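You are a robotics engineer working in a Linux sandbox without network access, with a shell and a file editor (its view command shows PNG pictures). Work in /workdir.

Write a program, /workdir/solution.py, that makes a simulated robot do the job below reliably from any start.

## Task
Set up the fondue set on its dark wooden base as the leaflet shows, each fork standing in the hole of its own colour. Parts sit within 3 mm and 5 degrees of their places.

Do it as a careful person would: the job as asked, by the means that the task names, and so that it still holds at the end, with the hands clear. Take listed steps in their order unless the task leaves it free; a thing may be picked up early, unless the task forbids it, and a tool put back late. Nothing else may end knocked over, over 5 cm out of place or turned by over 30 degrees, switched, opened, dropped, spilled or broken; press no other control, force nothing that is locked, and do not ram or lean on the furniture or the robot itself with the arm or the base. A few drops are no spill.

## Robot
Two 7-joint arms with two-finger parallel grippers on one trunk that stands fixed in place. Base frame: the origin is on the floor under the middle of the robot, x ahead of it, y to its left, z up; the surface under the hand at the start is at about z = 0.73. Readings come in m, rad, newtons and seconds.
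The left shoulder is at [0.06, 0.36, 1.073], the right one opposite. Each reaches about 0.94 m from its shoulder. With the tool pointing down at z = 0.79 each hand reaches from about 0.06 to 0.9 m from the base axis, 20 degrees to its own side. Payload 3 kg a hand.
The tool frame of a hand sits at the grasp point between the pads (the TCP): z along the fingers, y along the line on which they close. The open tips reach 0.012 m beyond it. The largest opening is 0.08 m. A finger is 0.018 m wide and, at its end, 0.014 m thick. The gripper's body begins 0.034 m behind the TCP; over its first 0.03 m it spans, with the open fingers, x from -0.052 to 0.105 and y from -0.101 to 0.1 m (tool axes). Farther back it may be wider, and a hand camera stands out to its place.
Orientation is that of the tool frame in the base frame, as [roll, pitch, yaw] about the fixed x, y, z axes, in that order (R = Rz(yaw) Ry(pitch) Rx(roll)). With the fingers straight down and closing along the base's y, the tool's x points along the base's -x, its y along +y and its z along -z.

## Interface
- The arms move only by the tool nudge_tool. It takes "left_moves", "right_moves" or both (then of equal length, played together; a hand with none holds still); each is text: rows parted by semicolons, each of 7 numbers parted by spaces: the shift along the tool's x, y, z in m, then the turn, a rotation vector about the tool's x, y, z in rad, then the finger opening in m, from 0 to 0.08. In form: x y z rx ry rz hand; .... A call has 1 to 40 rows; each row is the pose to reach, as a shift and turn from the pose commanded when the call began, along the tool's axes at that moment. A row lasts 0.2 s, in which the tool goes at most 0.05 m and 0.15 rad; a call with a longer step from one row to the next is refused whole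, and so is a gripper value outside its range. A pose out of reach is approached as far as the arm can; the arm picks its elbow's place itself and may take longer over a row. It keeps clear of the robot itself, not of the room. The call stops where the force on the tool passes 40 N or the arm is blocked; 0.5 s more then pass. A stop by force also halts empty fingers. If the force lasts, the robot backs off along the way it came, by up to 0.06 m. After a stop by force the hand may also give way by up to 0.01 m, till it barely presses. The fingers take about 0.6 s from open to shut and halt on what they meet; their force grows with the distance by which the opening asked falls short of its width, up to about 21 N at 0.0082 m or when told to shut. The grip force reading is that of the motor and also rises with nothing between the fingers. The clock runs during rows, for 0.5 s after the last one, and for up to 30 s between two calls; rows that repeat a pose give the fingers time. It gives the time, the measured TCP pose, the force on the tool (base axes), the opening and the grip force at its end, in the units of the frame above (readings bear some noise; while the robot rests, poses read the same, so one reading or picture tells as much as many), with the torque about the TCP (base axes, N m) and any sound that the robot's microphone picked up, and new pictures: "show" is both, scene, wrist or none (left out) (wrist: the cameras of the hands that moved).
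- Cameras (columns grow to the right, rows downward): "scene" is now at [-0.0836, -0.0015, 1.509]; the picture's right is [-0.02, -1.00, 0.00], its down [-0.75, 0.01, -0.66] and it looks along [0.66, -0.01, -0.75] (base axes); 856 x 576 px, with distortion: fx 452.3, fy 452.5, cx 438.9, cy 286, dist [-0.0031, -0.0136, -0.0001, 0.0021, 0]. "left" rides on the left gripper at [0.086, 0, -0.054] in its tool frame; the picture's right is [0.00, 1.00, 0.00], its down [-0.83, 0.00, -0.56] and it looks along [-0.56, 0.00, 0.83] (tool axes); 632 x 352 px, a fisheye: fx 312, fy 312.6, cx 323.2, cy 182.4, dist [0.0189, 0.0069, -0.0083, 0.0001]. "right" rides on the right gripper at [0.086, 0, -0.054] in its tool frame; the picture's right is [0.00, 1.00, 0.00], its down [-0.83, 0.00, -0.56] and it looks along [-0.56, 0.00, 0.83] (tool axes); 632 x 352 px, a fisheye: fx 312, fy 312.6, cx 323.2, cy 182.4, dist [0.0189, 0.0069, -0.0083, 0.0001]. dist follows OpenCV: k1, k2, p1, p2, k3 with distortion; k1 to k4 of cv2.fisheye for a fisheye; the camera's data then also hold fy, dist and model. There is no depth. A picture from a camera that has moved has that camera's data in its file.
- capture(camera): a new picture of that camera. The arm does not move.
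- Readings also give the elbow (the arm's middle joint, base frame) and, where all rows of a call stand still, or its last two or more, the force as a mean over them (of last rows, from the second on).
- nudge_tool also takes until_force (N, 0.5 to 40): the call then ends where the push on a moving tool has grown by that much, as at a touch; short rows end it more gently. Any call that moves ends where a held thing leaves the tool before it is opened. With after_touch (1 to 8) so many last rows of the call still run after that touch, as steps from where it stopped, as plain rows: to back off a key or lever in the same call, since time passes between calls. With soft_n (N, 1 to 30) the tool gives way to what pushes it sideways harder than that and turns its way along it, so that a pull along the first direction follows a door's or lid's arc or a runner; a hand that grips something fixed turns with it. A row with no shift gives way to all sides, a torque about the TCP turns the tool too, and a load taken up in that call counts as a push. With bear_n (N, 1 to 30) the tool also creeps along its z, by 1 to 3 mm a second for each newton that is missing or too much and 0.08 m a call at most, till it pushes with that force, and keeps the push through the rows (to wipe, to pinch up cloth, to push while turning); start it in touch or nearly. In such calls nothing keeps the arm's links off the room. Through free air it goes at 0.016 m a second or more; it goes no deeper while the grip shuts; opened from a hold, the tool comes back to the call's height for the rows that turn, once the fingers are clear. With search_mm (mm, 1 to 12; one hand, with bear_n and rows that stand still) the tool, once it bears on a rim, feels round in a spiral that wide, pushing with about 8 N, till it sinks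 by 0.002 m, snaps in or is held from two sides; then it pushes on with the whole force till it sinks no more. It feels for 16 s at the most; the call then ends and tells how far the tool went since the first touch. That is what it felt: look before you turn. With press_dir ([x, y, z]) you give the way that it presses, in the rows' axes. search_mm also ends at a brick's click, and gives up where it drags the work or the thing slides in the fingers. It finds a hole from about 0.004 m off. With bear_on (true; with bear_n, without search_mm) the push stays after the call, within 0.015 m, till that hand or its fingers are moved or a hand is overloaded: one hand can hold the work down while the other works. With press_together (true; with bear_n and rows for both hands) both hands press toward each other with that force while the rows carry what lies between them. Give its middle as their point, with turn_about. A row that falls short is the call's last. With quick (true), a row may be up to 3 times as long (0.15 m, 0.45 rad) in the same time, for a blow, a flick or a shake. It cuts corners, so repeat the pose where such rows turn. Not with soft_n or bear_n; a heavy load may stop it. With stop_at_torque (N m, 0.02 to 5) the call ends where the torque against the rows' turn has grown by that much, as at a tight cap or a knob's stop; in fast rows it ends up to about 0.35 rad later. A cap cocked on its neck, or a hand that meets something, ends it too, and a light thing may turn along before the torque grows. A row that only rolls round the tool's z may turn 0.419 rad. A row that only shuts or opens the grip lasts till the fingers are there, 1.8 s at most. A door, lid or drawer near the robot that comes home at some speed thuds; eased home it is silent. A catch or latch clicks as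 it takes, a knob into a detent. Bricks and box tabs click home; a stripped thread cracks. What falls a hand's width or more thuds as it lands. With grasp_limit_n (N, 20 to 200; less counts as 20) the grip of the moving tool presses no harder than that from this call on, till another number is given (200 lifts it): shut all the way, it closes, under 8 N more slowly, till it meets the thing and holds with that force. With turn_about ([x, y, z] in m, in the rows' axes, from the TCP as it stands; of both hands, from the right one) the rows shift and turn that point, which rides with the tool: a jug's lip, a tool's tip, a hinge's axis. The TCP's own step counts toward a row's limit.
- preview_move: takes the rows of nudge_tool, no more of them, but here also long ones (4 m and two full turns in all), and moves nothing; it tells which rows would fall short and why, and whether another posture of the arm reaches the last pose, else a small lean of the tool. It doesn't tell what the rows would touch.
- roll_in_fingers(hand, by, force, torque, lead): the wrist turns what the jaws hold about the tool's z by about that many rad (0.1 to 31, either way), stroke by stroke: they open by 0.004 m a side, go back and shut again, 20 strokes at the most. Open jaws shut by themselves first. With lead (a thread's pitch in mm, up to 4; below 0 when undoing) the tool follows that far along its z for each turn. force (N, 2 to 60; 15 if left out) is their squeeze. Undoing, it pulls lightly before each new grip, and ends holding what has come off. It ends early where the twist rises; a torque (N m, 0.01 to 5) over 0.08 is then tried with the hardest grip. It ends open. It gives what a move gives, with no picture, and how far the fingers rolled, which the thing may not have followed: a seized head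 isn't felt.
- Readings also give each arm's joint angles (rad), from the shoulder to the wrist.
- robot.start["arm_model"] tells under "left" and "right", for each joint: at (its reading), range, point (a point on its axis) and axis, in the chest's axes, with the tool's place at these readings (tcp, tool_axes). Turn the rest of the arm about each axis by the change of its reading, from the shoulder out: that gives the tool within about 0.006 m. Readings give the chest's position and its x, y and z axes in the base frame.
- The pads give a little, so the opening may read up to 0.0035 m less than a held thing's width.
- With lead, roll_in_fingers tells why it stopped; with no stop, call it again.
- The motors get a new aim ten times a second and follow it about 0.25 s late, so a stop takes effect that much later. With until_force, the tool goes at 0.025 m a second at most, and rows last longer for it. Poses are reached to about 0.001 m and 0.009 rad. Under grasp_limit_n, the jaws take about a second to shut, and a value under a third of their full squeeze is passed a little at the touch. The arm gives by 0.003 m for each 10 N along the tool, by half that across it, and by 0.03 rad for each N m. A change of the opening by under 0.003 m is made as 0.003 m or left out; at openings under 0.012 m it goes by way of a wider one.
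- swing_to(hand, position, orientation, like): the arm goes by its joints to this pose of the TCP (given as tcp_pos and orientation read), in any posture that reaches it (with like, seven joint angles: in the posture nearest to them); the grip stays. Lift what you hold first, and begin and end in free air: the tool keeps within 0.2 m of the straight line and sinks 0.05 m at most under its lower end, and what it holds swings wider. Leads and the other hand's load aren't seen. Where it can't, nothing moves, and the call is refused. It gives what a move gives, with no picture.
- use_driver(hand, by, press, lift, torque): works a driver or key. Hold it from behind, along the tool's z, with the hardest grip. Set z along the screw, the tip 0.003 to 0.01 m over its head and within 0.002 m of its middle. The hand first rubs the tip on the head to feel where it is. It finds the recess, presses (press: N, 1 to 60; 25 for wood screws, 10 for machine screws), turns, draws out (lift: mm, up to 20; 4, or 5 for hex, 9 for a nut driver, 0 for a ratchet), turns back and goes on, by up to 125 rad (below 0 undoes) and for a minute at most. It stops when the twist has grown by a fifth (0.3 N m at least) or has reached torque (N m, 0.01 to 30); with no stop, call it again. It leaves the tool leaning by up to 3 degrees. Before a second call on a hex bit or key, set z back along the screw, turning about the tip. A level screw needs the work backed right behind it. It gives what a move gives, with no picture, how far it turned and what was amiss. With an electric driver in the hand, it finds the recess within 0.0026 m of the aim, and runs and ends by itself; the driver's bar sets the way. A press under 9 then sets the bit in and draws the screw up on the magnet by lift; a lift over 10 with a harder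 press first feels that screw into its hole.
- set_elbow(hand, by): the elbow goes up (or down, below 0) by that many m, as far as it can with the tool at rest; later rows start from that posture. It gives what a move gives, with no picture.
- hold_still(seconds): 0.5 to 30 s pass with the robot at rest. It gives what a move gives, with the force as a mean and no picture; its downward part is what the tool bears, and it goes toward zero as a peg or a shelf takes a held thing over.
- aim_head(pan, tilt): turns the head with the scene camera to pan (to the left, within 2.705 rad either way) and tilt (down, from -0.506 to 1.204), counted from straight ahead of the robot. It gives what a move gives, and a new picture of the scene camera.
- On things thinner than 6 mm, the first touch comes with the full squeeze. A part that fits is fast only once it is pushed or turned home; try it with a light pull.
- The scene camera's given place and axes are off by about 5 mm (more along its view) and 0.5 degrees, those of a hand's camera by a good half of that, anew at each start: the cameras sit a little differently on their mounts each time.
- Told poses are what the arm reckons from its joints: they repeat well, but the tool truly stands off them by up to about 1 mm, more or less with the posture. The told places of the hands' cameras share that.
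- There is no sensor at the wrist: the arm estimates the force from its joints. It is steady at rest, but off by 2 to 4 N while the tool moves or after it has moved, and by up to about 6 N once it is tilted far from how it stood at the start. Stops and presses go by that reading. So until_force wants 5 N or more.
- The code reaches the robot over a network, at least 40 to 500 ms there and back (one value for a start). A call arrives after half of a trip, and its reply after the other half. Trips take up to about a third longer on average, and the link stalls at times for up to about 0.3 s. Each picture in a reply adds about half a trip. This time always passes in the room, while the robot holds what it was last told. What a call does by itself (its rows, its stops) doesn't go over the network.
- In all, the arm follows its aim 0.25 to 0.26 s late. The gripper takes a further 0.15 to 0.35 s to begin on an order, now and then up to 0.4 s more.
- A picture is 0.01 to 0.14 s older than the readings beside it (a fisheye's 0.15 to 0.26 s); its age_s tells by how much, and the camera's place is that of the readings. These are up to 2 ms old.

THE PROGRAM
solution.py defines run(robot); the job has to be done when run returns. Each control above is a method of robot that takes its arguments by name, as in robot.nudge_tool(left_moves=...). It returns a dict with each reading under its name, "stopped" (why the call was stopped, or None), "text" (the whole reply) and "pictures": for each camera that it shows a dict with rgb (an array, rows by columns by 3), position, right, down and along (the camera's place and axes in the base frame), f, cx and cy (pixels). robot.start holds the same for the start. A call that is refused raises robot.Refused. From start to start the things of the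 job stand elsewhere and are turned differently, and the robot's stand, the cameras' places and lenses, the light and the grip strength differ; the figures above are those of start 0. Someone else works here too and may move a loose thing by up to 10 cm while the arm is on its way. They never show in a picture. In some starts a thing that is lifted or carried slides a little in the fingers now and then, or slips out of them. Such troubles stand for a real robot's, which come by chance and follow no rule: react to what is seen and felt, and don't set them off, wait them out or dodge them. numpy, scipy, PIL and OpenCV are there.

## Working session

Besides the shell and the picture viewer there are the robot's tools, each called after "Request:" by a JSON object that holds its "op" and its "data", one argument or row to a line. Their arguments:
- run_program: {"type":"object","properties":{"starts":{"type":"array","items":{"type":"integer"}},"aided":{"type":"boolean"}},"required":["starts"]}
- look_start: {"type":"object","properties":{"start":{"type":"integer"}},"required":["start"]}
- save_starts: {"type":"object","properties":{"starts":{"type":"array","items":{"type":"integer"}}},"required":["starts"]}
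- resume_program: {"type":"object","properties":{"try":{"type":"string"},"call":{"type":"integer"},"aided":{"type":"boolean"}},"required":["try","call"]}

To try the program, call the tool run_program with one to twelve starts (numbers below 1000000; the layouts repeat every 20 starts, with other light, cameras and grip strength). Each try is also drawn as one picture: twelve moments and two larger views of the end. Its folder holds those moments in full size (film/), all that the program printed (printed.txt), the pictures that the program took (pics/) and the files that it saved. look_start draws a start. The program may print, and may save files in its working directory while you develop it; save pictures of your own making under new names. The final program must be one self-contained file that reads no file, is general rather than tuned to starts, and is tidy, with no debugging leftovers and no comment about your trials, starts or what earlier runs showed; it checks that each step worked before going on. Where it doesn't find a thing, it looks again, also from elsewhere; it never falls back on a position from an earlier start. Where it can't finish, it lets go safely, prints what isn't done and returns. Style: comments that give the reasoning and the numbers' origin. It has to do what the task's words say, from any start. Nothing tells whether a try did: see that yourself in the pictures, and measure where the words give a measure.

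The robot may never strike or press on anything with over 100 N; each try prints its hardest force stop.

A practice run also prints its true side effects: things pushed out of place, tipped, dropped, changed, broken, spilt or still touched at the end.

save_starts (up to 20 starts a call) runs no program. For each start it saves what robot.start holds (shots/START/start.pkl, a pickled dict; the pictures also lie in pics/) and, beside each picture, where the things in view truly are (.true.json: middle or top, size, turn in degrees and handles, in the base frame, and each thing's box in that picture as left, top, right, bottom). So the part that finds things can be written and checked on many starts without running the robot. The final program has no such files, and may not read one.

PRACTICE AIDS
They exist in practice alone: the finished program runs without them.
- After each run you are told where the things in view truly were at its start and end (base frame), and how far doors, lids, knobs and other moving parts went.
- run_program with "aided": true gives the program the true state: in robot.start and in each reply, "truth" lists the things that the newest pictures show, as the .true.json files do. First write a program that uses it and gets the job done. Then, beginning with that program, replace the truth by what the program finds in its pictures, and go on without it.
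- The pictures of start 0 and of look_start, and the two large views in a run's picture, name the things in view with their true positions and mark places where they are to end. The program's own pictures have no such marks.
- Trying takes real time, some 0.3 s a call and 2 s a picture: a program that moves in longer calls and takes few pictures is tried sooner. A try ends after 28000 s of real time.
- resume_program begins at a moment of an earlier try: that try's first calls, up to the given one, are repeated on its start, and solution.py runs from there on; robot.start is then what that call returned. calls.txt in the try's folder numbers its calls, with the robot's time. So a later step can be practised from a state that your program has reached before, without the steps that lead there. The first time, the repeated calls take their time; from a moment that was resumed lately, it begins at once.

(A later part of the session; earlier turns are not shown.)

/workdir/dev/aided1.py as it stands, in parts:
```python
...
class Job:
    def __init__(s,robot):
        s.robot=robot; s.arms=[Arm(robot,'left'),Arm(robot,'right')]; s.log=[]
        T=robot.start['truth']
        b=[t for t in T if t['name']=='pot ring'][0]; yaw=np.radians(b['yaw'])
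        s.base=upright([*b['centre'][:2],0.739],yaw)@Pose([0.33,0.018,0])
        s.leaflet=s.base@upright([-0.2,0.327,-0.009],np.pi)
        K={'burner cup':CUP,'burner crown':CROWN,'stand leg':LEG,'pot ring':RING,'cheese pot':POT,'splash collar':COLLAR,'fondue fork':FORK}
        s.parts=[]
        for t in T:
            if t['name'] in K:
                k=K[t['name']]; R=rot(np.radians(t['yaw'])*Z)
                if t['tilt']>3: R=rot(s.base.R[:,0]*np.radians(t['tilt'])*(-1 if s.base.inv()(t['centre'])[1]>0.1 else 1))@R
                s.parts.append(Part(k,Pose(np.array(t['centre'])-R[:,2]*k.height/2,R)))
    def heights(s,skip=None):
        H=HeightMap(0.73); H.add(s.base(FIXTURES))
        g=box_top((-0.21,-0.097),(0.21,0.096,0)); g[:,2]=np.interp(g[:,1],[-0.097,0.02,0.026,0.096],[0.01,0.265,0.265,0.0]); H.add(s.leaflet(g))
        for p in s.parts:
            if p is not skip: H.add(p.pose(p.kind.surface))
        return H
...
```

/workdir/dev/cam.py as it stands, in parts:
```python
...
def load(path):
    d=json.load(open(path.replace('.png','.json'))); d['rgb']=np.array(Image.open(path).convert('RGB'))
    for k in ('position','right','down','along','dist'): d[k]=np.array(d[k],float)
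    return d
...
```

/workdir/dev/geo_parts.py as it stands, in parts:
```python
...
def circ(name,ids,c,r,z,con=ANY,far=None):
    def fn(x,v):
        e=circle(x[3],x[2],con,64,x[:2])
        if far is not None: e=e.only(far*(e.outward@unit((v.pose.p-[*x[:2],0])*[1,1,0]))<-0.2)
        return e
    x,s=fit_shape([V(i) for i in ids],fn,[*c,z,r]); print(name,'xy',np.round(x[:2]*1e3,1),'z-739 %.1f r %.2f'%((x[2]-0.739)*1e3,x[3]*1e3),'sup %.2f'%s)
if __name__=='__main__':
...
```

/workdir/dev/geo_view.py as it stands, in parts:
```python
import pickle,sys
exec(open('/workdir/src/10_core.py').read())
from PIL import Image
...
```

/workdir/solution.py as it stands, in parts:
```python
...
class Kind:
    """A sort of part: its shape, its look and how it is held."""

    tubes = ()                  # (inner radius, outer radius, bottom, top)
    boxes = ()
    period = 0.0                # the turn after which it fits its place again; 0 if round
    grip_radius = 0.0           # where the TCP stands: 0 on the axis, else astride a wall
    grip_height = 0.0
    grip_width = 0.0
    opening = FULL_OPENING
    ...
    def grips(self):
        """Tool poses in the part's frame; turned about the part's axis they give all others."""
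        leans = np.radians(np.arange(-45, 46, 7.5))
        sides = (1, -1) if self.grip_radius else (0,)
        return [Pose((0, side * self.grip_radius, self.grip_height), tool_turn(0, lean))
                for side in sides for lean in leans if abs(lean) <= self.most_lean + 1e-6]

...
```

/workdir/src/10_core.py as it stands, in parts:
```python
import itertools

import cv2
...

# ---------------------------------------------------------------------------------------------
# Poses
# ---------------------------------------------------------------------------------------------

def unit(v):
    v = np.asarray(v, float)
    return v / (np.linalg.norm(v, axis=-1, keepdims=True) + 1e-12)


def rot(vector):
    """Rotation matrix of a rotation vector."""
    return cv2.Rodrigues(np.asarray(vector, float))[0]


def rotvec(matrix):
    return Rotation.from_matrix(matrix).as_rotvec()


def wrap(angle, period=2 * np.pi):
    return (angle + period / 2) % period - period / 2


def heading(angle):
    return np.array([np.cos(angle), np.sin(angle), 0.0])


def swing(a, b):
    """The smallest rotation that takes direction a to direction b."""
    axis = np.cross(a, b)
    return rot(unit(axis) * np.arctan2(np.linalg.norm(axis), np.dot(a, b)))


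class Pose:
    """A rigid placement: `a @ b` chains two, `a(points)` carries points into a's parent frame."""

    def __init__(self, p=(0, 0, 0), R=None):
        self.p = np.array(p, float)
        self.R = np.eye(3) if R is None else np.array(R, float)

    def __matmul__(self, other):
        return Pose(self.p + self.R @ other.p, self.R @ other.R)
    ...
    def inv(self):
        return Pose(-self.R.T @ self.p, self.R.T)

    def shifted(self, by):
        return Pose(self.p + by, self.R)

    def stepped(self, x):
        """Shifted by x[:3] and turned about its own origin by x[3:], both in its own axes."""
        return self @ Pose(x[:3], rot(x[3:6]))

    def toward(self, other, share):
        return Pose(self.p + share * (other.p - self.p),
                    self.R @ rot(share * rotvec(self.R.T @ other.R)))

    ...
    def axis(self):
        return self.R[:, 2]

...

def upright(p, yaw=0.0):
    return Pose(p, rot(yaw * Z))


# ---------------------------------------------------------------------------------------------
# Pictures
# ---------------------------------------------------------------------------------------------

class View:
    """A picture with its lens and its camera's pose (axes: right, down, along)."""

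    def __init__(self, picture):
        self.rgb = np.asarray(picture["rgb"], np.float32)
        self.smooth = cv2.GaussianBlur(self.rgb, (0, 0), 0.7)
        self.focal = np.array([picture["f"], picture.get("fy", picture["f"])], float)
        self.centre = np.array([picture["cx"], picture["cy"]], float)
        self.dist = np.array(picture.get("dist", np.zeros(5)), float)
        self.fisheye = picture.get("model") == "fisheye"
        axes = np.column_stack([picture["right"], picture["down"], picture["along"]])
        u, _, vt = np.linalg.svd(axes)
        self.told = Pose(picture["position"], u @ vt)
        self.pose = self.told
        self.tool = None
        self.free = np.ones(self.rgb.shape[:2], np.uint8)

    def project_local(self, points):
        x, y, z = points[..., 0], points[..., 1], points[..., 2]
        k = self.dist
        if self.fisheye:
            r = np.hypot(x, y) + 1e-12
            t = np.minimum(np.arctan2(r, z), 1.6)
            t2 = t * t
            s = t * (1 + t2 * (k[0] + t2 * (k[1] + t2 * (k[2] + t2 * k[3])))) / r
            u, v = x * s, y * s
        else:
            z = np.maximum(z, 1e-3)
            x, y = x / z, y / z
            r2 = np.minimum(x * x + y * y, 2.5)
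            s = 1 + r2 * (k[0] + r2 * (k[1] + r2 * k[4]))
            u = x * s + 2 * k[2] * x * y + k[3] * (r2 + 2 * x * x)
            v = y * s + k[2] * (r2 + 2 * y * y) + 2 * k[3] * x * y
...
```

View /tmp/a.png

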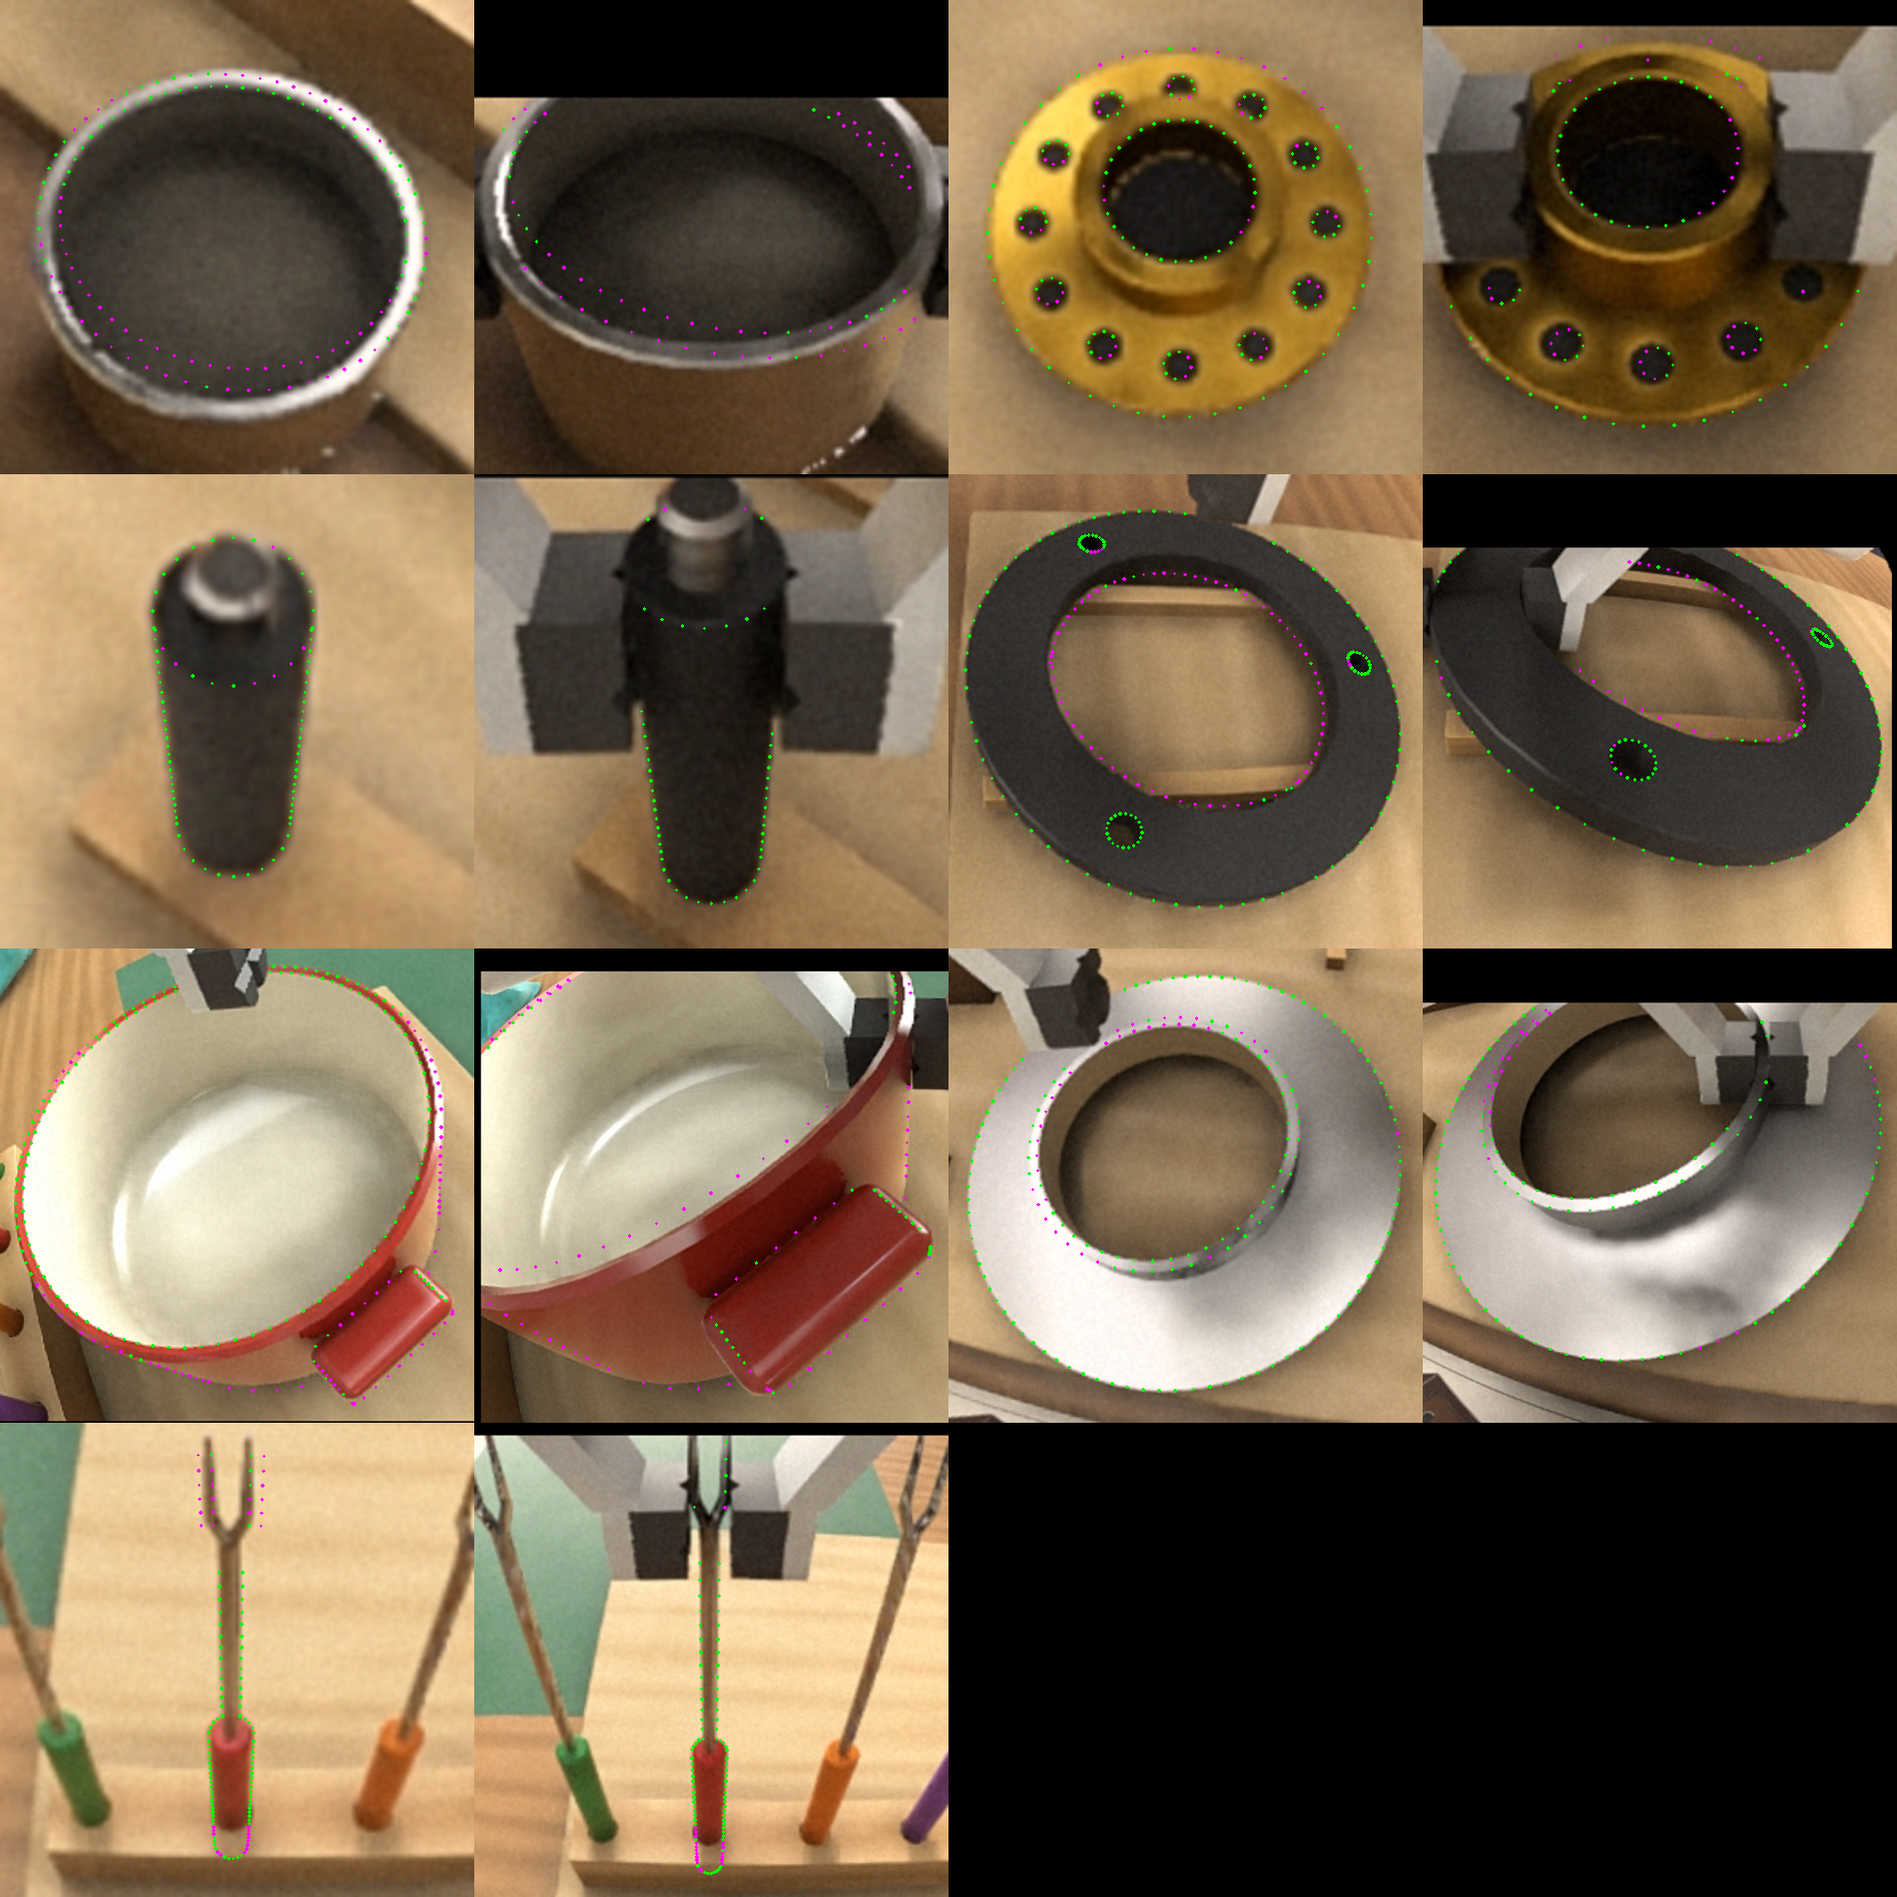

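```bash
cd /workdir && python3 - <<'E'
s=open('src/10_core.py').read()
a=s.index("# ---------------------------------------------------------------------------------------------\n# Pictures")
head=s[:a].replace("import itertools\n","import copy\nimport itertools\n")
head=head.replace('''def upright(p, yaw=0.0):
    return Pose(p, rot(yaw * Z))
''','''def upright(p, yaw=0.0):
    return Pose(p, rot(yaw * Z))


def carried(points, p, R):
    """Points (n, 3) placed at each of many poses (p, R)."""
    turned = np.matmul(points.astype(np.float32), np.swapaxes(R, -1, -2).astype(np.float32))
    return turned + p[..., None, :].astype(np.float32)


def grid(*spans):
    """All points of a grid about zero; each span is (half of its length, step)."""
    ticks = [np.arange(-round(half / step), round(half / step) + 1) * step for half, step in spans]
    return np.stack(np.meshgrid(*ticks, indexing="ij"), -1)


def ring_points(radius, z, count, at=(0, 0)):
    angles = (np.arange(count) + 0.5) * 2 * np.pi / count
    return np.column_stack([at[0] + radius * np.cos(angles), at[1] + radius * np.sin(angles),
                            np.full(count, z)])


class Solid:
    """A body made of tubes about its z axis (inner radius, outer radius, bottom, top) and of
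    boxes (low corner, high corner)."""

    def __init__(self, tubes=(), boxes=()):
        self.tubes = np.array(tubes, float).reshape(-1, 4)
        self.boxes = np.array(boxes, float).reshape(-1, 2, 3)

    def points(self, gap):
        """Points on its faces, at most `gap` apart."""
        def ticks(a, b):
            return np.linspace(a, b, int(np.ceil((b - a) / gap)) + 1)

        found = []
        for inner, outer, z0, z1 in self.tubes:
            levels = [(r, z) for r in ticks(inner, outer) for z in (z0, z1)]
            levels += [(r, z) for r in (inner, outer) if r for z in ticks(z0, z1)[1:-1]]
            found += [ring_points(r, z, int(2 * np.pi * r / gap) + 1) for r, z in levels]
        for box, flat in itertools.product(self.boxes, range(3)):
            spans = [box[:, i] if i == flat else ticks(*box[:, i]) for i in range(3)]
            found.append(np.stack(np.meshgrid(*spans), -1).reshape(-1, 3))
        return np.concatenate(found)

    def hides(self, points, eye, skin=0.0005):
        """Whether the lines from `points` to `eye` pass deeper than `skin` through the body."""
        p = points[:, None]
        d = eye - p + 1e-12
        a, b = (self.boxes[:, 0] + skin - p) / d, (self.boxes[:, 1] - skin - p) / d
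        in_box = np.maximum(np.minimum(a, b).max(-1), 0) < np.minimum(np.maximum(a, b).min(-1), 1)
        inner, outer, z0, z1 = self.tubes.T
        a, b = (z0 + skin - p[..., 2]) / d[..., 2], (z1 - skin - p[..., 2]) / d[..., 2]
        enter, leave = np.maximum(np.minimum(a, b), 0), np.minimum(np.maximum(a, b), 1)
        closest = -np.sum(p[..., :2] * d[..., :2], -1) / np.sum(d[..., :2] ** 2, -1)
        first, last, least = (np.hypot(p[..., 0] + t * d[..., 0], p[..., 1] + t * d[..., 1])
                              for t in (enter, leave, np.clip(closest, enter, leave)))
        in_tube = (enter < leave) & (least < outer - skin) & (np.maximum(first, last) > inner + skin)
        return in_box.any(1) | in_tube.any(1)
''')
body='''# ---------------------------------------------------------------------------------------------
# Pictures, and fitting models to their edges
# ---------------------------------------------------------------------------------------------

class View:
    """A picture with its lens, its camera's pose (axes: right, down, along) and the placed
    solids that may stand in the line of sight."""

    def __init__(self, picture):
        self.rgb = np.asarray(picture["rgb"], np.float32)
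        self.smooth = cv2.GaussianBlur(self.rgb, (0, 0), 0.7)
        self.focal = np.array([picture["f"], picture.get("fy", picture["f"])], float)
        self.centre = np.array([picture["cx"], picture["cy"]], float)
        self.dist = np.array(picture.get("dist", np.zeros(5)), float)
        self.fisheye = picture.get("model") == "fisheye"
        axes = np.column_stack([picture["right"], picture["down"], picture["along"]])
        u, _, vt = np.linalg.svd(axes)
        self.pose = Pose(picture["position"], u @ vt)
        self.tool = None
        self.screens = []

    def behind(self, screens):
        view = copy.copy(self)
        view.screens = self.screens + screens
        return view

    def project(self, points):
        local = (np.asarray(points) - self.pose.p) @ self.pose.R
        x, y, z = local[..., 0], local[..., 1], local[..., 2]
        k = self.dist
        if self.fisheye:
            r = np.hypot(x, y) + 1e-12
            t = np.minimum(np.arctan2(r, z), 1.6)
            t2 = t * t
            s = t * (1 + t2 * (k[0] + t2 * (k[1] + t2 * (k[2] + t2 * k[3])))) / r
            u, v = x * s, y * s
        else:
            z = np.maximum(z, 1e-3)
            x, y = x / z, y / z
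            r2 = np.minimum(x * x + y * y, 2.5)
            s = 1 + r2 * (k[0] + r2 * (k[1] + r2 * k[4]))
            u = x * s + 2 * k[2] * x * y + k[3] * (r2 + 2 * x * x)
            v = y * s + k[2] * (r2 + 2 * y * y) + 2 * k[3] * x * y
        return np.stack([u, v], -1) * self.focal + self.centre

    def read(self, pixels):
        """The colours at these pixel positions, interpolated."""
        flat = np.asarray(pixels, np.float32).reshape(-1, 2)
        padded = np.zeros(((len(flat) // 1024 + 1) * 1024, 2), np.float32)
        padded[:len(flat)] = flat
        out = cv2.remap(self.smooth, padded.reshape(-1, 1024, 2), None, cv2.INTER_LINEAR,
                        borderMode=cv2.BORDER_REPLICATE)
        return out.reshape(-1, 3)[:len(flat)].reshape(np.shape(pixels)[:-1] + (3,))

    def frames(self, pixels):
        """Which pixels lie in the picture; a fisheye's corners are black from 1.1 f on."""
        size = np.array(self.rgb.shape[1::-1])
        inside = np.all((pixels > 3) & (pixels < size - 4), -1)
        if self.fisheye:
            inside &= np.linalg.norm(pixels - self.centre, axis=-1) < 1.1 * self.focal[0]
        return inside

    def sees(self, points):
        seen = self.frames(self.project(points))
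        for pose, solid in self.screens:
            inverse = pose.inv()
            seen[seen] = ~solid.hides(inverse(points[seen]), inverse(self.pose.p))
        return seen

    def colours(self, points):
        """The colours of those points that are in sight."""
        return self.read(self.project(points[self.sees(points)]))


# An edge's contrast is the colour weighting that rises from its inner side to its outer side.
ANY = np.zeros(3)
DARK_INSIDE = np.ones(3) / np.sqrt(3)
BRIGHT_INSIDE = -DARK_INSIDE


class Edges:
    """Sample points on a model's edges, each with its tangent, outward direction and contrast."""

    FIELDS = ("points", "tangents", "outward", "contrast")

    def __init__(self, points, tangents, outward, contrast=ANY):
        self.points = np.asarray(points, float)
        self.tangents, self.outward, self.contrast = (
            np.broadcast_to(a, self.points.shape) for a in (tangents, outward, contrast))

    @staticmethod
    def join(pieces):
        return Edges(*(np.concatenate([getattr(piece, name) for piece in pieces])
                       for name in Edges.FIELDS))

    def only(self, keep):
        return Edges(*(getattr(self, name)[keep] for name in self.FIELDS))

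    def placed(self, pose):
        return Edges(pose(self.points), self.tangents @ pose.R.T, self.outward @ pose.R.T,
                     self.contrast)


def circle(radius, z, contrast=ANY, count=48, at=(0, 0)):
    outward = ring_points(1, 0, count)
    return Edges(ring_points(radius, z, count, at), np.cross(Z, outward), outward, contrast)


def line(a, b, outward, contrast=ANY, count=12):
    a, b = np.array(a, float), np.array(b, float)
    return Edges(np.linspace(a, b, count), unit(b - a), outward, contrast)


def flanks(radius, z0, z1, eye, contrast=ANY, count=12):
    """The two outlines of a cylinder about the z axis, as seen from the point `eye`."""
    bearing = np.arctan2(eye[1], eye[0])
    spread = np.arccos(min(radius / max(np.hypot(eye[0], eye[1]), 1e-6), 1.0))
    sides = [heading(bearing + sign * spread) for sign in (1, -1)]
    return Edges.join([line(radius * s + z0 * Z, radius * s + z1 * Z, s, contrast,
                            count if spread > 0.3 else 0) for s in sides])


def rim(radius, z, wall, face, eye, contrast=ANY, crease=None, count=48):
    """Where a round wall (1: it faces outward, -1: inward) meets a flat face (1: up, -1: down).

    Where just one of the two is seen, the rim stands against the background with `contrast`;
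    where both are, it is a crease, which counts only if its contrast (from face to wall) is given.
    """
    ring = circle(radius, z, count=count)
    sight = eye - ring.points
    wall_seen, face_seen = wall * np.sum(ring.outward * sight, 1) > 0, face * sight[:, 2] > 0
    both = (wall_seen & face_seen)[:, None]
    edges = Edges(ring.points, ring.tangents, wall * ring.outward + np.where(both, -face, face) * Z,
                  np.where(both, ANY if crease is None else crease, contrast))
    return edges.only((wall_seen != face_seen) | (both[:, 0] & (crease is not None)))


def box_outline(low, high, eye, contrast=ANY, gap=0.004, trim=0.003):
    """The edges of a box that stand against the background, less `trim` at their ends."""
    low, high, axes = np.array(low, float), np.array(high, float), np.eye(3)
    pieces = []
    for i, j, k in ((0, 1, 2), (1, 2, 0), (2, 0, 1)):
        for sj, sk in itertools.product((-1, 1), repeat=2):
            outward = sj * axes[j] + sk * axes[k]
            middle = (low + high + outward * (high - low)) / 2
            half = max((high - low)[i] / 2 - trim, 1e-4)
            if (sj * (eye - middle)[j] > 0) != (sk * (eye - middle)[k] > 0):
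                pieces.append(line(middle - half * axes[i], middle + half * axes[i], outward,
                                   contrast, int(2 * half / gap) + 1))
    return Edges.join(pieces)


def edges_in_sight(view, outline, pose):
    """The model's edges that the view can see at this pose (in the model's frame), their
    normals in the picture, and their share of all the edges that face the camera."""
    edges = outline(pose.inv()(view.pose.p))
    seen = view.sees(pose(edges.points))
    edges = edges.only(seen)
    placed = edges.placed(pose)
    pixels = view.project(placed.points)
    along = unit(view.project(placed.points + 1e-4 * placed.tangents) - pixels)
    normals = np.column_stack([along[:, 1], -along[:, 0]])
    out = view.project(placed.points + 1e-4 * placed.outward) - pixels
    normals *= np.where(np.sum(normals * out, 1) < 0, -1, 1)[:, None]
    return edges, normals, seen.sum() / max(len(seen), 1)


def edge_rise(inner, outer, contrast):
    """The step between the colours on an edge's two sides (..., 3), and the same as a share of
    their brightness. That makes an edge in the shade count like one in the light; the 25 grey
    levels added keep the grain of dark areas from counting."""
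    step = outer - inner
    rise = np.where(contrast.any(-1), np.einsum("...c,...c", step, contrast),
                    np.sqrt(np.einsum("...c,...c", step, step)))
    return rise, rise / ((outer + inner) @ np.full(3, 1 / 6) + 25)


def score_edges(view, pixels, normals, contrast, gap):
    """From 0 to 1, how well sets of edge points (..., n, 2) lie within `gap` pixels of edges."""
    _, strength = edge_rise(view.read(pixels - gap * normals), view.read(pixels + gap * normals),
                            contrast)
    found = np.tanh(np.maximum(strength, 0) / 0.4) * view.frames(pixels)
    return found.sum(-1) / max(len(normals), 1)


def match_edges(view, pixels, normals, contrast, reach):
    """Looks for each edge point up to `reach` pixels along its normal. Gives the pixels found
    and a weight from 0 (nothing there) to 1 (a clear edge)."""
    along = np.column_stack([-normals[:, 1], normals[:, 0]])
    steps = np.arange(-np.ceil(reach) - 1.5, np.ceil(reach) + 1.6, 0.5)
    probes = pixels[:, None] + steps[None, :, None] * normals[:, None]
    profile = np.mean([view.read(probes + s * along[:, None]) for s in (-1, 0, 1)], 0)
    rise, strength = edge_rise(profile[:, :-4], profile[:, 4:], contrast[:, None])
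    steps, left, mid, right = steps[3:-3], rise[:, :-2], rise[:, 1:-1], rise[:, 2:]
    peaks = np.where((mid >= left) & (mid > right), np.maximum(strength[:, 1:-1], 0), 0)
    best = np.argmax(np.sqrt(peaks) * np.exp(-0.5 * (steps / reach) ** 2), 1)
    rows = np.arange(len(pixels))
    a, b, c = left[rows, best], mid[rows, best], right[rows, best]
    offset = steps[best] + 0.5 * np.clip(0.5 * (a - c) / (a - 2 * b + c - 1e-9), -0.5, 0.5)
    return pixels + offset[:, None] * normals, np.clip((peaks[rows, best] - 0.04) / 0.12, 0, 1)


class Fit:
    """A fitted pose, the share of its visible edges that were found in place (support), and
    the share that was visible."""

    def __init__(self, pose, support, in_view):
        self.pose, self.support, self.in_view = pose, support, in_view


class Guess:
    """A pose and how far it may be off: three shifts and three turns (0 for what is known), in
    the axes and about the origin of `frame`, which is the pose itself if left out."""

    def __init__(self, pose, sigma, frame=None):
        self.frame = frame or pose
        self.relative = self.frame.inv() @ pose
        self.sigma = np.asarray(sigma, float)
        self.free = np.flatnonzero(self.sigma)

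    def at(self, x):
        return self.frame.stepped(x) @ self.relative

    def oddness(self, x):
        return np.sum((x[..., self.free] / self.sigma[self.free]) ** 2, -1)


def refine(views, outline, guess, x=None, reaches=(4, 2.5, 2, 1.5)):
    """Moves a model from guess.at(x) until its edges lie on those of the pictures.

    outline(eye) gives the model's edges in its own frame for a camera at `eye` in that frame.
    """
    x = np.zeros(6) if x is None else x.copy()
    free, sigma = guess.free, guess.sigma[guess.free]
    for reach in reaches:
        pose, matches, weights, shares = guess.at(x), [], [], []
        for view in views:
            edges, normals, share = edges_in_sight(view, outline, pose)
            found, weight = match_edges(view, view.project(pose(edges.points)), normals,
                                        edges.contrast, reach)
            matches.append((view, edges.points, found, normals))
            weights.append(weight)
            shares.append(share)

        def misses(x):
            pose = guess.at(x)
            return np.concatenate([np.sum((view.project(pose(points)) - found) * normals, 1)
                                   for view, points, found, normals in matches])

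        weight, miss = np.concatenate(weights), misses(x)
        slopes = np.column_stack([(misses(x + 1e-5 * np.eye(6)[i]) - miss) / 1e-5 for i in free])
        step = np.zeros(len(free))
        for scale in (reach / 2, reach / 3, reach / 4, reach / 4):
            # Neighbouring points share their errors, so each counts as good to one pixel only.
            w = weight / (1 + ((miss + slopes @ step) / scale) ** 2) ** 2
            step = -np.linalg.solve(slopes.T @ (w[:, None] * slopes) + np.diag(sigma ** -2.0),
                                    slopes.T @ (w * miss) + x[free] / sigma ** 2)
        x[free] += step
    support = np.sum(weight * (np.abs(misses(x)) < 1.0)) / max(len(weight), 1)
    return Fit(guess.at(x), support, max(shares))


def search(views, outline, guess):
    """Like refine, for a guess that may be many pixels off: a population of poses drawn from
    it is bred toward the first view's edges, and its best is refined beside the guess itself."""
    view, random, count, kept = views[0], np.random.default_rng(0), 500, 40
    best = np.zeros((1, 6))
    for round_, gap in enumerate((4, 4, 3, 3, 2, 2, 1.5, 1.5)):
        edges, normals, _ = edges_in_sight(view, outline, guess.at(best[0] * (round_ > 3)))
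        some = slice(None, None, len(normals) // 100 + 1)
        if round_:
            a, b, c = best[random.integers(len(best), size=(3, count))]
            x = a + random.random((count, 1)) * (b - c) * 0.7
            x += random.normal(size=x.shape) * guess.sigma * 0.15 * 0.7 ** round_
        else:
            x = random.normal(size=(3 * count, 6)) * guess.sigma
        x = np.concatenate([best, x])
        points = carried(guess.relative(edges.points[some]), x[:, :3],
                         Rotation.from_rotvec(x[:, 3:]).as_matrix())
        scores = score_edges(view, view.project(guess.frame(points)), normals[some],
                             edges.contrast[some], gap) - 0.003 * guess.oddness(x)
        best = x[np.argsort(-scores)[:kept]]
    fits = [refine(views, outline, guess, x) for x in (None, best[0])]
    return max(fits, key=lambda fit: fit.support * min(fit.in_view / 0.3, 1))
'''
open('src/10_core.py','w').write(head+body)
E
cat > src/20_space.py <<'E'


# ---------------------------------------------------------------------------------------------
# The hands, and the room that they need
# ---------------------------------------------------------------------------------------------

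def fingers(opening):
    """Pad, slanted shank and root of both fingers, in the tool frame."""
    half = opening / 2
    left = [((-0.009, half, -0.012), (0.009, half + 0.014, 0.012)),
            ((-0.010, half + 0.002, -0.021), (0.010, half + 0.021, -0.012)),
            ((-0.010, half + 0.008, -0.034), (0.010, half + 0.027, -0.021))]
    return Solid(boxes=left + [((a[0], -b[1], a[2]), (b[0], -a[1], b[2])) for a, b in left])


def pad_outline(opening):
    """Edges of the black pads and of their white shanks, as the hand camera sees them. The sizes
    were fitted to pictures of many cameras, whose mounts' errors average out."""
    front, top, tip, seam, back = 0.00875, -0.00595, 0.009, 0.0092, 0.0141
    pieces = []
    for mirror in ((1, 1, 1), (1, -1, 1)):
        for a, b, outward, contrast, count in (
                ((front, seam, top + 0.002), (front, seam, tip - 0.002), Y, DARK_INSIDE, 14),
                ((0.007, seam - 0.001, top), (-0.007, seam - 0.001, top), Y, DARK_INSIDE, 10),
                ((front, 0.001, tip), (front, seam - 0.001, tip), Z, DARK_INSIDE, 8),
                ((front, seam + 0.001, tip), (front, back - 0.001, tip), Z, ANY, 3),
                ((front, 0.002, top), (front, seam - 0.001, top), -Z, ANY, 6),
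                ((front, back, top + 0.004), (front, back, tip - 0.002), Y, ANY, 10)):
            a, b = (np.add(p, opening / 2 * Y) * mirror for p in (a, b))
            pieces.append(line(a, b, outward * mirror, contrast, count))
    return Edges.join(pieces)


# The hand in its tool frame, measured in side views: the body; then the box on its back, the
# camera, its strut, and the arm's last link.
PALM = ((-0.024, -0.103, -0.112), (0.024, 0.103, -0.034))
HAND_SKIN = Solid([(0.046, 0.046, -0.20, -0.107)],
                  [PALM, ((-0.053, -0.018, -0.082), (-0.025, 0.018, -0.040)),
                   ((0.078, -0.017, -0.082), (0.112, 0.017, -0.046)),
                   ((0.024, -0.007, -0.098), (0.078, 0.007, -0.070))]).points(0.014)
# The hand camera's nominal place on the tool: it looks 34.2 degrees back toward the fingers.
CAMERA_MOUNT = Pose((0.086, 0, -0.054), rot(-0.5971 * Y) @ rot(np.pi / 2 * Z))

# The clearance that is ample, (sideways, below). The wrist's is large because the arm picks its
# elbow's place itself, which moves the wrist by a few cm.
AMPLE_FINGERS, AMPLE_HAND, AMPLE_WRIST = (0.0075, 0.003), (0.02, 0.012), (0.04, 0.04)
AMPLE_UNDER_WAY = (0.015, 0.015)


class HeightMap:
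    """How high the things on the table stand at each place. The hand always comes from above,
    so whatever is under a thing's top counts as solid."""

    CELL = 0.0025
    ORIGIN = np.array([0.0, -1.0])
    SHAPE = (520, 800)

    def __init__(self, heights):
        self.heights = np.array(np.broadcast_to(heights, self.SHAPE), np.float32)
        self.grown = {}

    @classmethod
    def places(cls, z):
        xy = np.moveaxis(np.indices(cls.SHAPE), 0, -1) * cls.CELL + cls.ORIGIN
        return np.dstack([xy, np.full(cls.SHAPE, z)])

    @classmethod
    def cells(cls, points):
        return tuple(np.clip(((points[..., i] - float(cls.ORIGIN[i])) / cls.CELL + 0.5)
                             .astype(np.int32), 0, cls.SHAPE[i] - 1) for i in range(2))

    def add(self, points):
        """Raises the map to these surface points, which lie closer together than its cells."""
        np.maximum.at(self.heights, self.cells(points), points[:, 2].astype(np.float32))
        self.grown = {}

    def within(self, margin):
        """The map of the greatest heights within `margin`."""
        radius = int(round(margin / self.CELL))
        if radius not in self.grown:
            disc = cv2.getStructuringElement(cv2.MORPH_ELLIPSE, (2 * radius + 1,) * 2)
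            self.grown[radius] = cv2.dilate(self.heights, disc)
        return self.grown[radius]

    def gap(self, points, margin=0.0):
        """How far each set of points (..., n, 3) stands above everything within `margin`."""
        return np.min(points[..., 2] - self.within(margin)[self.cells(points)], -1)

    def room(self, points, ample):
        """Clearance of each set of points as a share of `ample`: 1 at most, and below 0 where
        they are inside something."""
        cells, (sideways, below) = self.cells(points), ample
        gaps = {share: np.min(points[..., 2] - self.within(share * sideways)[cells], -1)
                for share in (0.33, 0.67, 1.0)}
        return np.max([np.minimum(share, gap / below) for share, gap in gaps.items()], 0)


# ---------------------------------------------------------------------------------------------
# The arms
# ---------------------------------------------------------------------------------------------

DOWN = np.diag([-1.0, 1.0, -1.0])
FULL_OPENING = 0.08
# Lengths from the arm model: TCP to the wrist's level, the wrist's sideways step, shoulder to
# elbow, elbow to wrist, and the angle by which the forearm's axis misses the elbow.
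WRIST_BACK, WRIST_STEP, UPPER_ARM, FOREARM, FOREARM_SKEW = 0.207, 0.088, 0.3266, 0.3928, 0.2116
LONGEST_REACH = 0.708           # 11 mm short of the stretched arm
WRIST_DOME = 0.056 * np.concatenate([ring_points(np.sin(t), -np.cos(t), count)
                                     for t, count in ((0, 1), (0.5, 6), (1.0, 10), (1.5, 12))])


def tool_turn(yaw, lean=0.0):
    """Fingers down, camera behind them when seen along `yaw`; lean tips them away from it."""
    return rot(yaw * Z) @ rot(-lean * Y) @ DOWN


class Posture:
    """Where wrist and forearm stand for tool poses (p, R), with the elbow up."""

    def __init__(self, arm, p, R):
        z = R[..., 2]
        hub = p - WRIST_BACK * z
        outward = unit((hub - arm.shoulder) * [1, 1, 0])
        forearm = unit(outward - 0.5 * Z)
        for _ in range(4):
            step = unit(forearm - np.sum(forearm * z, -1, keepdims=True) * z)
            wrist = hub - WRIST_STEP * step
            reach = np.linalg.norm(wrist - arm.shoulder, axis=-1, keepdims=True)
            ahead = (wrist - arm.shoulder) / reach
            up = unit(Z - ahead[..., 2:] * ahead)
            cosine = (FOREARM ** 2 + reach ** 2 - UPPER_ARM ** 2) / (2 * FOREARM * reach)
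            slope = np.arccos(np.clip(cosine, -1, 1)) + FOREARM_SKEW
            forearm = np.cos(slope) * ahead - np.sin(slope) * up
        self.wrist, self.forearm, self.reach = wrist, forearm, reach[..., 0]
        self.hinge = np.cross(z, step)
        bend = (np.arccos(np.clip(np.sum(forearm * z, -1), -1, 1))
                * np.sign(np.sum(step * outward, -1)))
        # The last joint reads 0 with the camera toward the wrist; the two arms are mirrored.
        roll = arm.mirror * np.arctan2(np.sum(step * R[..., 1], -1), -np.sum(step * R[..., 0], -1))
        middle, half_range = np.mean(arm.roll_range), np.ptp(arm.roll_range) / 2
        self.roll = middle + wrap(roll - middle)
        # 1 is comfortable and 0 the limit: of the arm's length, of folding it (0.26 m), of the
        # wrist coming straight (its two rolls then line up), and of the last joint's range.
        self.ease = np.minimum.reduce([
            (LONGEST_REACH - self.reach) / 0.03, (self.reach - 0.26) / 0.04,
            (bend - 0.25) / 0.2, (half_range - 0.25 - np.abs(self.roll - middle)) / 0.2,
            np.ones_like(self.reach)])

    def skin(self):
        """Points on the underside of the wrist and of the forearm's last 0.24 m."""
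        centres = [self.wrist + a * self.hinge - b * self.forearm
                   for a, b in itertools.product((-0.045, 0, 0.045), (0, 0.06, 0.12, 0.18, 0.24))]
        points = np.stack(centres, -2)[..., None, :] + WRIST_DOME
        return points.reshape(*self.reach.shape, len(centres) * len(WRIST_DOME), 3).astype(np.float32)


class Arm:
    """One arm with its hand camera. Rows count from the pose last commanded, so that pose (aim)
    is kept beside the measured one (pose)."""

    def __init__(self, robot, side):
        self.robot, self.side = robot, side
        self.mirror = -1 if side == "left" else 1
        start = robot.start
        model = start["arm_model"][side]
        self.shoulder = np.add(start["chest position"], model["point"][0])
        self.roll_range = model["range"][6]
        self.take_readings(start)
        self.aim = self.pose
        self.opening = FULL_OPENING
        self.mount_error = Pose()

    def take_readings(self, reply):
        self.reply = reply
        angles = reply[self.side + "_orientation"]
        self.pose = Pose(reply[self.side + "_tcp_pos"],
                         Rotation.from_euler("xyz", angles).as_matrix())
        self.force = np.array(reply[self.side + "_contact_force"], float)
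        self.width = reply[self.side + "_gripper_width"]

    def run(self, poses, opening=None, show=False, **options):
        """Plays these poses as rows. Gives why it ended early, or None."""
        self.opening = self.opening if opening is None else float(np.clip(opening, 0, FULL_OPENING))
        poses = list(poses)
        while poses:
            steps = [self.aim.inv() @ pose for pose in poses[:40]]
            turns = [rotvec(step.R) for step in steps]
            # A rotation vector flips at half a turn, so a call ends well before that.
            count = next((i for i, t in enumerate(turns) if np.linalg.norm(t) > 2.6), len(turns))
            rows = [" ".join(f"{v:.6f}" for v in (*step.p, *turn, self.opening))
                    for step, turn in zip(steps[:count], turns)]
            if show and count == len(poses):
                options["show"] = "wrist"
            reply = self.robot.nudge_tool(**{self.side + "_moves": ";".join(rows)}, **options)
            self.take_readings(reply)
            self.aim, poses = poses[count - 1], poses[count:]
            trouble = reply["stopped"] or ("out of reach" if "out of reach" in reply["text"] else None)
            if trouble or "bear_n" in options:
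                self.aim = self.pose
                return trouble
        return None

    def glide(self, goal, stride=0.02, rest=2, **options):
        """A straight move at `stride` m a row. The arm follows 0.25 s late and a picture is as
        much older again, so `rest` rows that stand still come before one."""
        angle = np.linalg.norm(rotvec(self.aim.R.T @ goal.R))
        count = int(max(np.linalg.norm(goal.p - self.aim.p) / stride,
                        angle / min(0.12, 8 * stride))) + 1
        rows = [self.aim.toward(goal, (i + 1) / count) for i in range(count)]
        return self.run(rows + [goal] * rest, **options)

    def set_opening(self, opening, **options):
        return self.run([self.aim] * 4, opening, **options)

    def view(self):
        """The hand camera's picture, from the last reply if it came with one."""
        picture = self.reply.get("pictures", {}).get(self.side)
        if picture is None:
            picture = self.robot.capture(camera=self.side)["pictures"][self.side]
        view = View(picture)
        view.tool = view.pose @ CAMERA_MOUNT.inv()
        view.pose = view.pose @ self.mount_error
        view.screens = [(view.tool, fingers(self.width)), (view.tool, Solid(boxes=[PALM]))]
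        return view

    def calibrate(self):
        """Finds how the camera sits on its mount from where it sees the open fingers, whose
        place is known. Tells how much of their outline agreed."""
        self.mount_error = Pose()
        view, pads = self.view(), pad_outline(self.width)
        view.pose, view.screens = CAMERA_MOUNT, []
        # The mount is off by some 3 mm and 0.25 degrees, and more along the line of sight.
        guess = Guess(Pose(), [0.003, 0.003, 0.004, 0.004, 0.004, 0.004], CAMERA_MOUNT)
        fit = search([view], lambda eye: pads, guess)
        self.mount_error = CAMERA_MOUNT.inv() @ fit.pose.inv() @ CAMERA_MOUNT
        return fit.support

    def score(self, heights, p, R, opening):
        """How well the arm can stand at many tool poses: the least of its ease and of the
        clearances of fingers, hand and wrist, each 1 where ample."""
        score = Posture(self, p, R).ease
        for skin, ample in ((fingers(opening).points(0.007), AMPLE_FINGERS),
                            (HAND_SKIN, AMPLE_HAND), (None, AMPLE_WRIST)):
            ok = score > 0
            points = Posture(self, p[ok], R[ok]).skin() if skin is None else carried(skin, p[ok], R[ok])
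            score[ok] = np.minimum(score[ok], heights.room(points, ample))
        return score
E
cat > src/30_kit.py <<'E'


# ---------------------------------------------------------------------------------------------
# The kit. Sizes were measured in close views and by touch. Each part's frame has its origin in
# the middle of its underside and z along its axis; the base's x runs along its length.
# ---------------------------------------------------------------------------------------------

DECK, BLOCK_TOP, BOARD_THICKNESS = 0.020, 0.045, 0.009
FORK_HOLES = np.array([[x, y, BLOCK_TOP] for x in (-0.127, 0.127) for y in (0.05, 0.0, -0.05)])
LEG_HOLES = np.array([0.059 * heading(a) + DECK * Z for a in np.radians([90, 210, 330])])
PAINT_RADIUS, FORK_HOLE_RADIUS, LEG_HOLE_RADIUS, RECESS_RADIUS = 0.013, 0.006, 0.0041, 0.029
FINE = 0.002                    # spacing of the points that fill the height map

# The base lies in a nest of battens on the parts board, which also bears the racks and rails.
BOARD = ((-0.42, -0.093, -BOARD_THICKNESS), (0.42, 0.217, 0.0))
BLOCKS = (((-0.145, -0.075, 0), (-0.109, 0.075, BLOCK_TOP)),
          ((0.109, -0.075, 0), (0.145, 0.075, BLOCK_TOP)))
FORK_RACK = ((0.167, 0.139, 0), (0.413, 0.165, 0.030))
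LEG_RACK = ((-0.158, 0.149, 0), (-0.032, 0.175, 0.011))
FIXTURES = Solid(boxes=[
    BOARD, *BLOCKS, FORK_RACK, LEG_RACK, ((-0.145, -0.075, 0), (0.145, 0.075, DECK)),
    ((-0.155, -0.085, 0), (0.155, 0.085, 0.006)),
    ((-0.369, -0.088, 0), (-0.361, 0.052, 0.008)), ((-0.299, -0.088, 0), (-0.291, 0.052, 0.008))])
FIXTURE_SURFACE = FIXTURES.points(FINE)
FORK_SLOTS = np.array([[0.185 + 0.042 * i, 0.152, 0.0] for i in range(6)])
LEG_SLOTS = np.array([[-0.05 - 0.045 * i, 0.162, 0.003] for i in range(3)])

BASE_MARKS = Edges.join(
    [circle(PAINT_RADIUS, BLOCK_TOP, BRIGHT_INSIDE, 24, hole) for hole in FORK_HOLES]
    + [circle(FORK_HOLE_RADIUS, BLOCK_TOP, DARK_INSIDE, 16, hole) for hole in FORK_HOLES]
    + [circle(LEG_HOLE_RADIUS, DECK, DARK_INSIDE, 16, hole) for hole in LEG_HOLES])


def base_marks(eye):
    """The paint rings and holes, which give the base's pose finely from close by."""
    return BASE_MARKS


def base_outline(eye):
    """What shows of the base and its board from afar; it tells their two ends apart."""
    return Edges.join([BASE_MARKS, box_outline(*BOARD, eye, ANY, 0.02)]
                      + [box_outline(*block, eye, DARK_INSIDE, 0.01) for block in BLOCKS])


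# The leaflet is a sheet that leans back on two ribs and a foot plate; y points to its reader.
LEAFLET_HALF, LEAFLET_DEPTH, LEAFLET_HEIGHT, LEAFLET_RIDGE = 0.21, 0.0965, 0.265, 0.026
LEAFLET = Solid(boxes=[
    ((-LEAFLET_HALF, np.interp(z, (0, LEAFLET_HEIGHT), (-LEAFLET_DEPTH, LEAFLET_RIDGE - 0.004)), z),
     (LEAFLET_HALF, np.interp(z, (0, LEAFLET_HEIGHT), (LEAFLET_DEPTH, LEAFLET_RIDGE)),
      z + LEAFLET_HEIGHT / 20)) for z in np.arange(20) * LEAFLET_HEIGHT / 20])
LEAFLET_SURFACE = LEAFLET.points(FINE)


def leaflet_outline(eye):
    """The sheet's top and sides, and its foot (from the front) or the plate's (from behind)."""
    top, front, back = (np.array([0, y, z]) for y, z in (
        (LEAFLET_RIDGE, LEAFLET_HEIGHT), (LEAFLET_DEPTH, 0), (-LEAFLET_DEPTH, 0.002)))
    side, from_behind = LEAFLET_HALF * X, eye[1] < 0
    foot = back if from_behind else front
    pieces = [line(top - side, top + side, Z, ANY, 40), line(foot - side, foot + side, -Z, ANY, 40)]
    for end in (side, -side):
        pieces.append(line(top + end, front + end, end, ANY, 20))
        pieces.append(line(back + end, front + end, end, ANY, 12 * from_behind))
    return Edges.join(pieces)


# Against the wood, brass has less blue for its green, and the red enamel less green for its red.
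GOLD_INSIDE, RED_INSIDE = unit([0, -0.6, 1]), unit([-0.5, 1, 0.3])


class Kind(Solid):
    """A sort of part: its shape, its look and how it is held."""

    shape = ()                  # tubes, and boxes if any
    circles = ()                # (radius, height) of those that show from afar
    patch = ()                  # (radius, height) of circles on which its colour is read
    period = 0.0                # the turn after which it looks and fits the same; 0 if round
    grip_radius = 0.0           # where the TCP stands: 0 on the axis, else astride a wall
    grip_height = 0.0
    grip_width = 0.0
    opening = FULL_OPENING
    most_lean = np.radians(45)
    over_flange = False         # whether the finger tips stand just above a part of it
    sink = 0.0                  # how far it goes into what holds it

    def __init__(self):
        super().__init__(*self.shape)
        self.name = type(self).__name__.lower()
        self.surface, self.skin = self.points(FINE), self.points(0.008)
        self.height, self.radius = self.surface[:, 2].max(), self.tubes[:, 1].max()
        self.patch_points = np.concatenate([ring_points(r, z, 24) for r, z in self.patch])

    def edges(self, eye):
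        raise NotImplementedError

    def outline(self, eye):
        """The part's edges that it doesn't hide itself, for a camera at `eye`."""
        edges = Edges.join(self.edges(eye))
        return edges.only(~self.hides(edges.points, eye))

    def grips(self):
        """Tool poses in the part's frame; turned about the part's axis they give all others."""
        grips = []
        for lean in np.radians(np.arange(-45, 46, 7.5)):
            # A leaning finger's corner reaches lower than its tip.
            rise = (0.009 * abs(np.sin(lean)) + 0.012 * (np.cos(lean) - 1)) * self.over_flange
            grips += [Pose((0, y, self.grip_height + rise), tool_turn(0, lean))
                      for y in {self.grip_radius, -self.grip_radius}
                      if abs(lean) < self.most_lean + 1e-6]
        return grips

    def can_grip(self, p, R):
        return np.ones(p.shape[:-1], bool)


class Cup(Kind):
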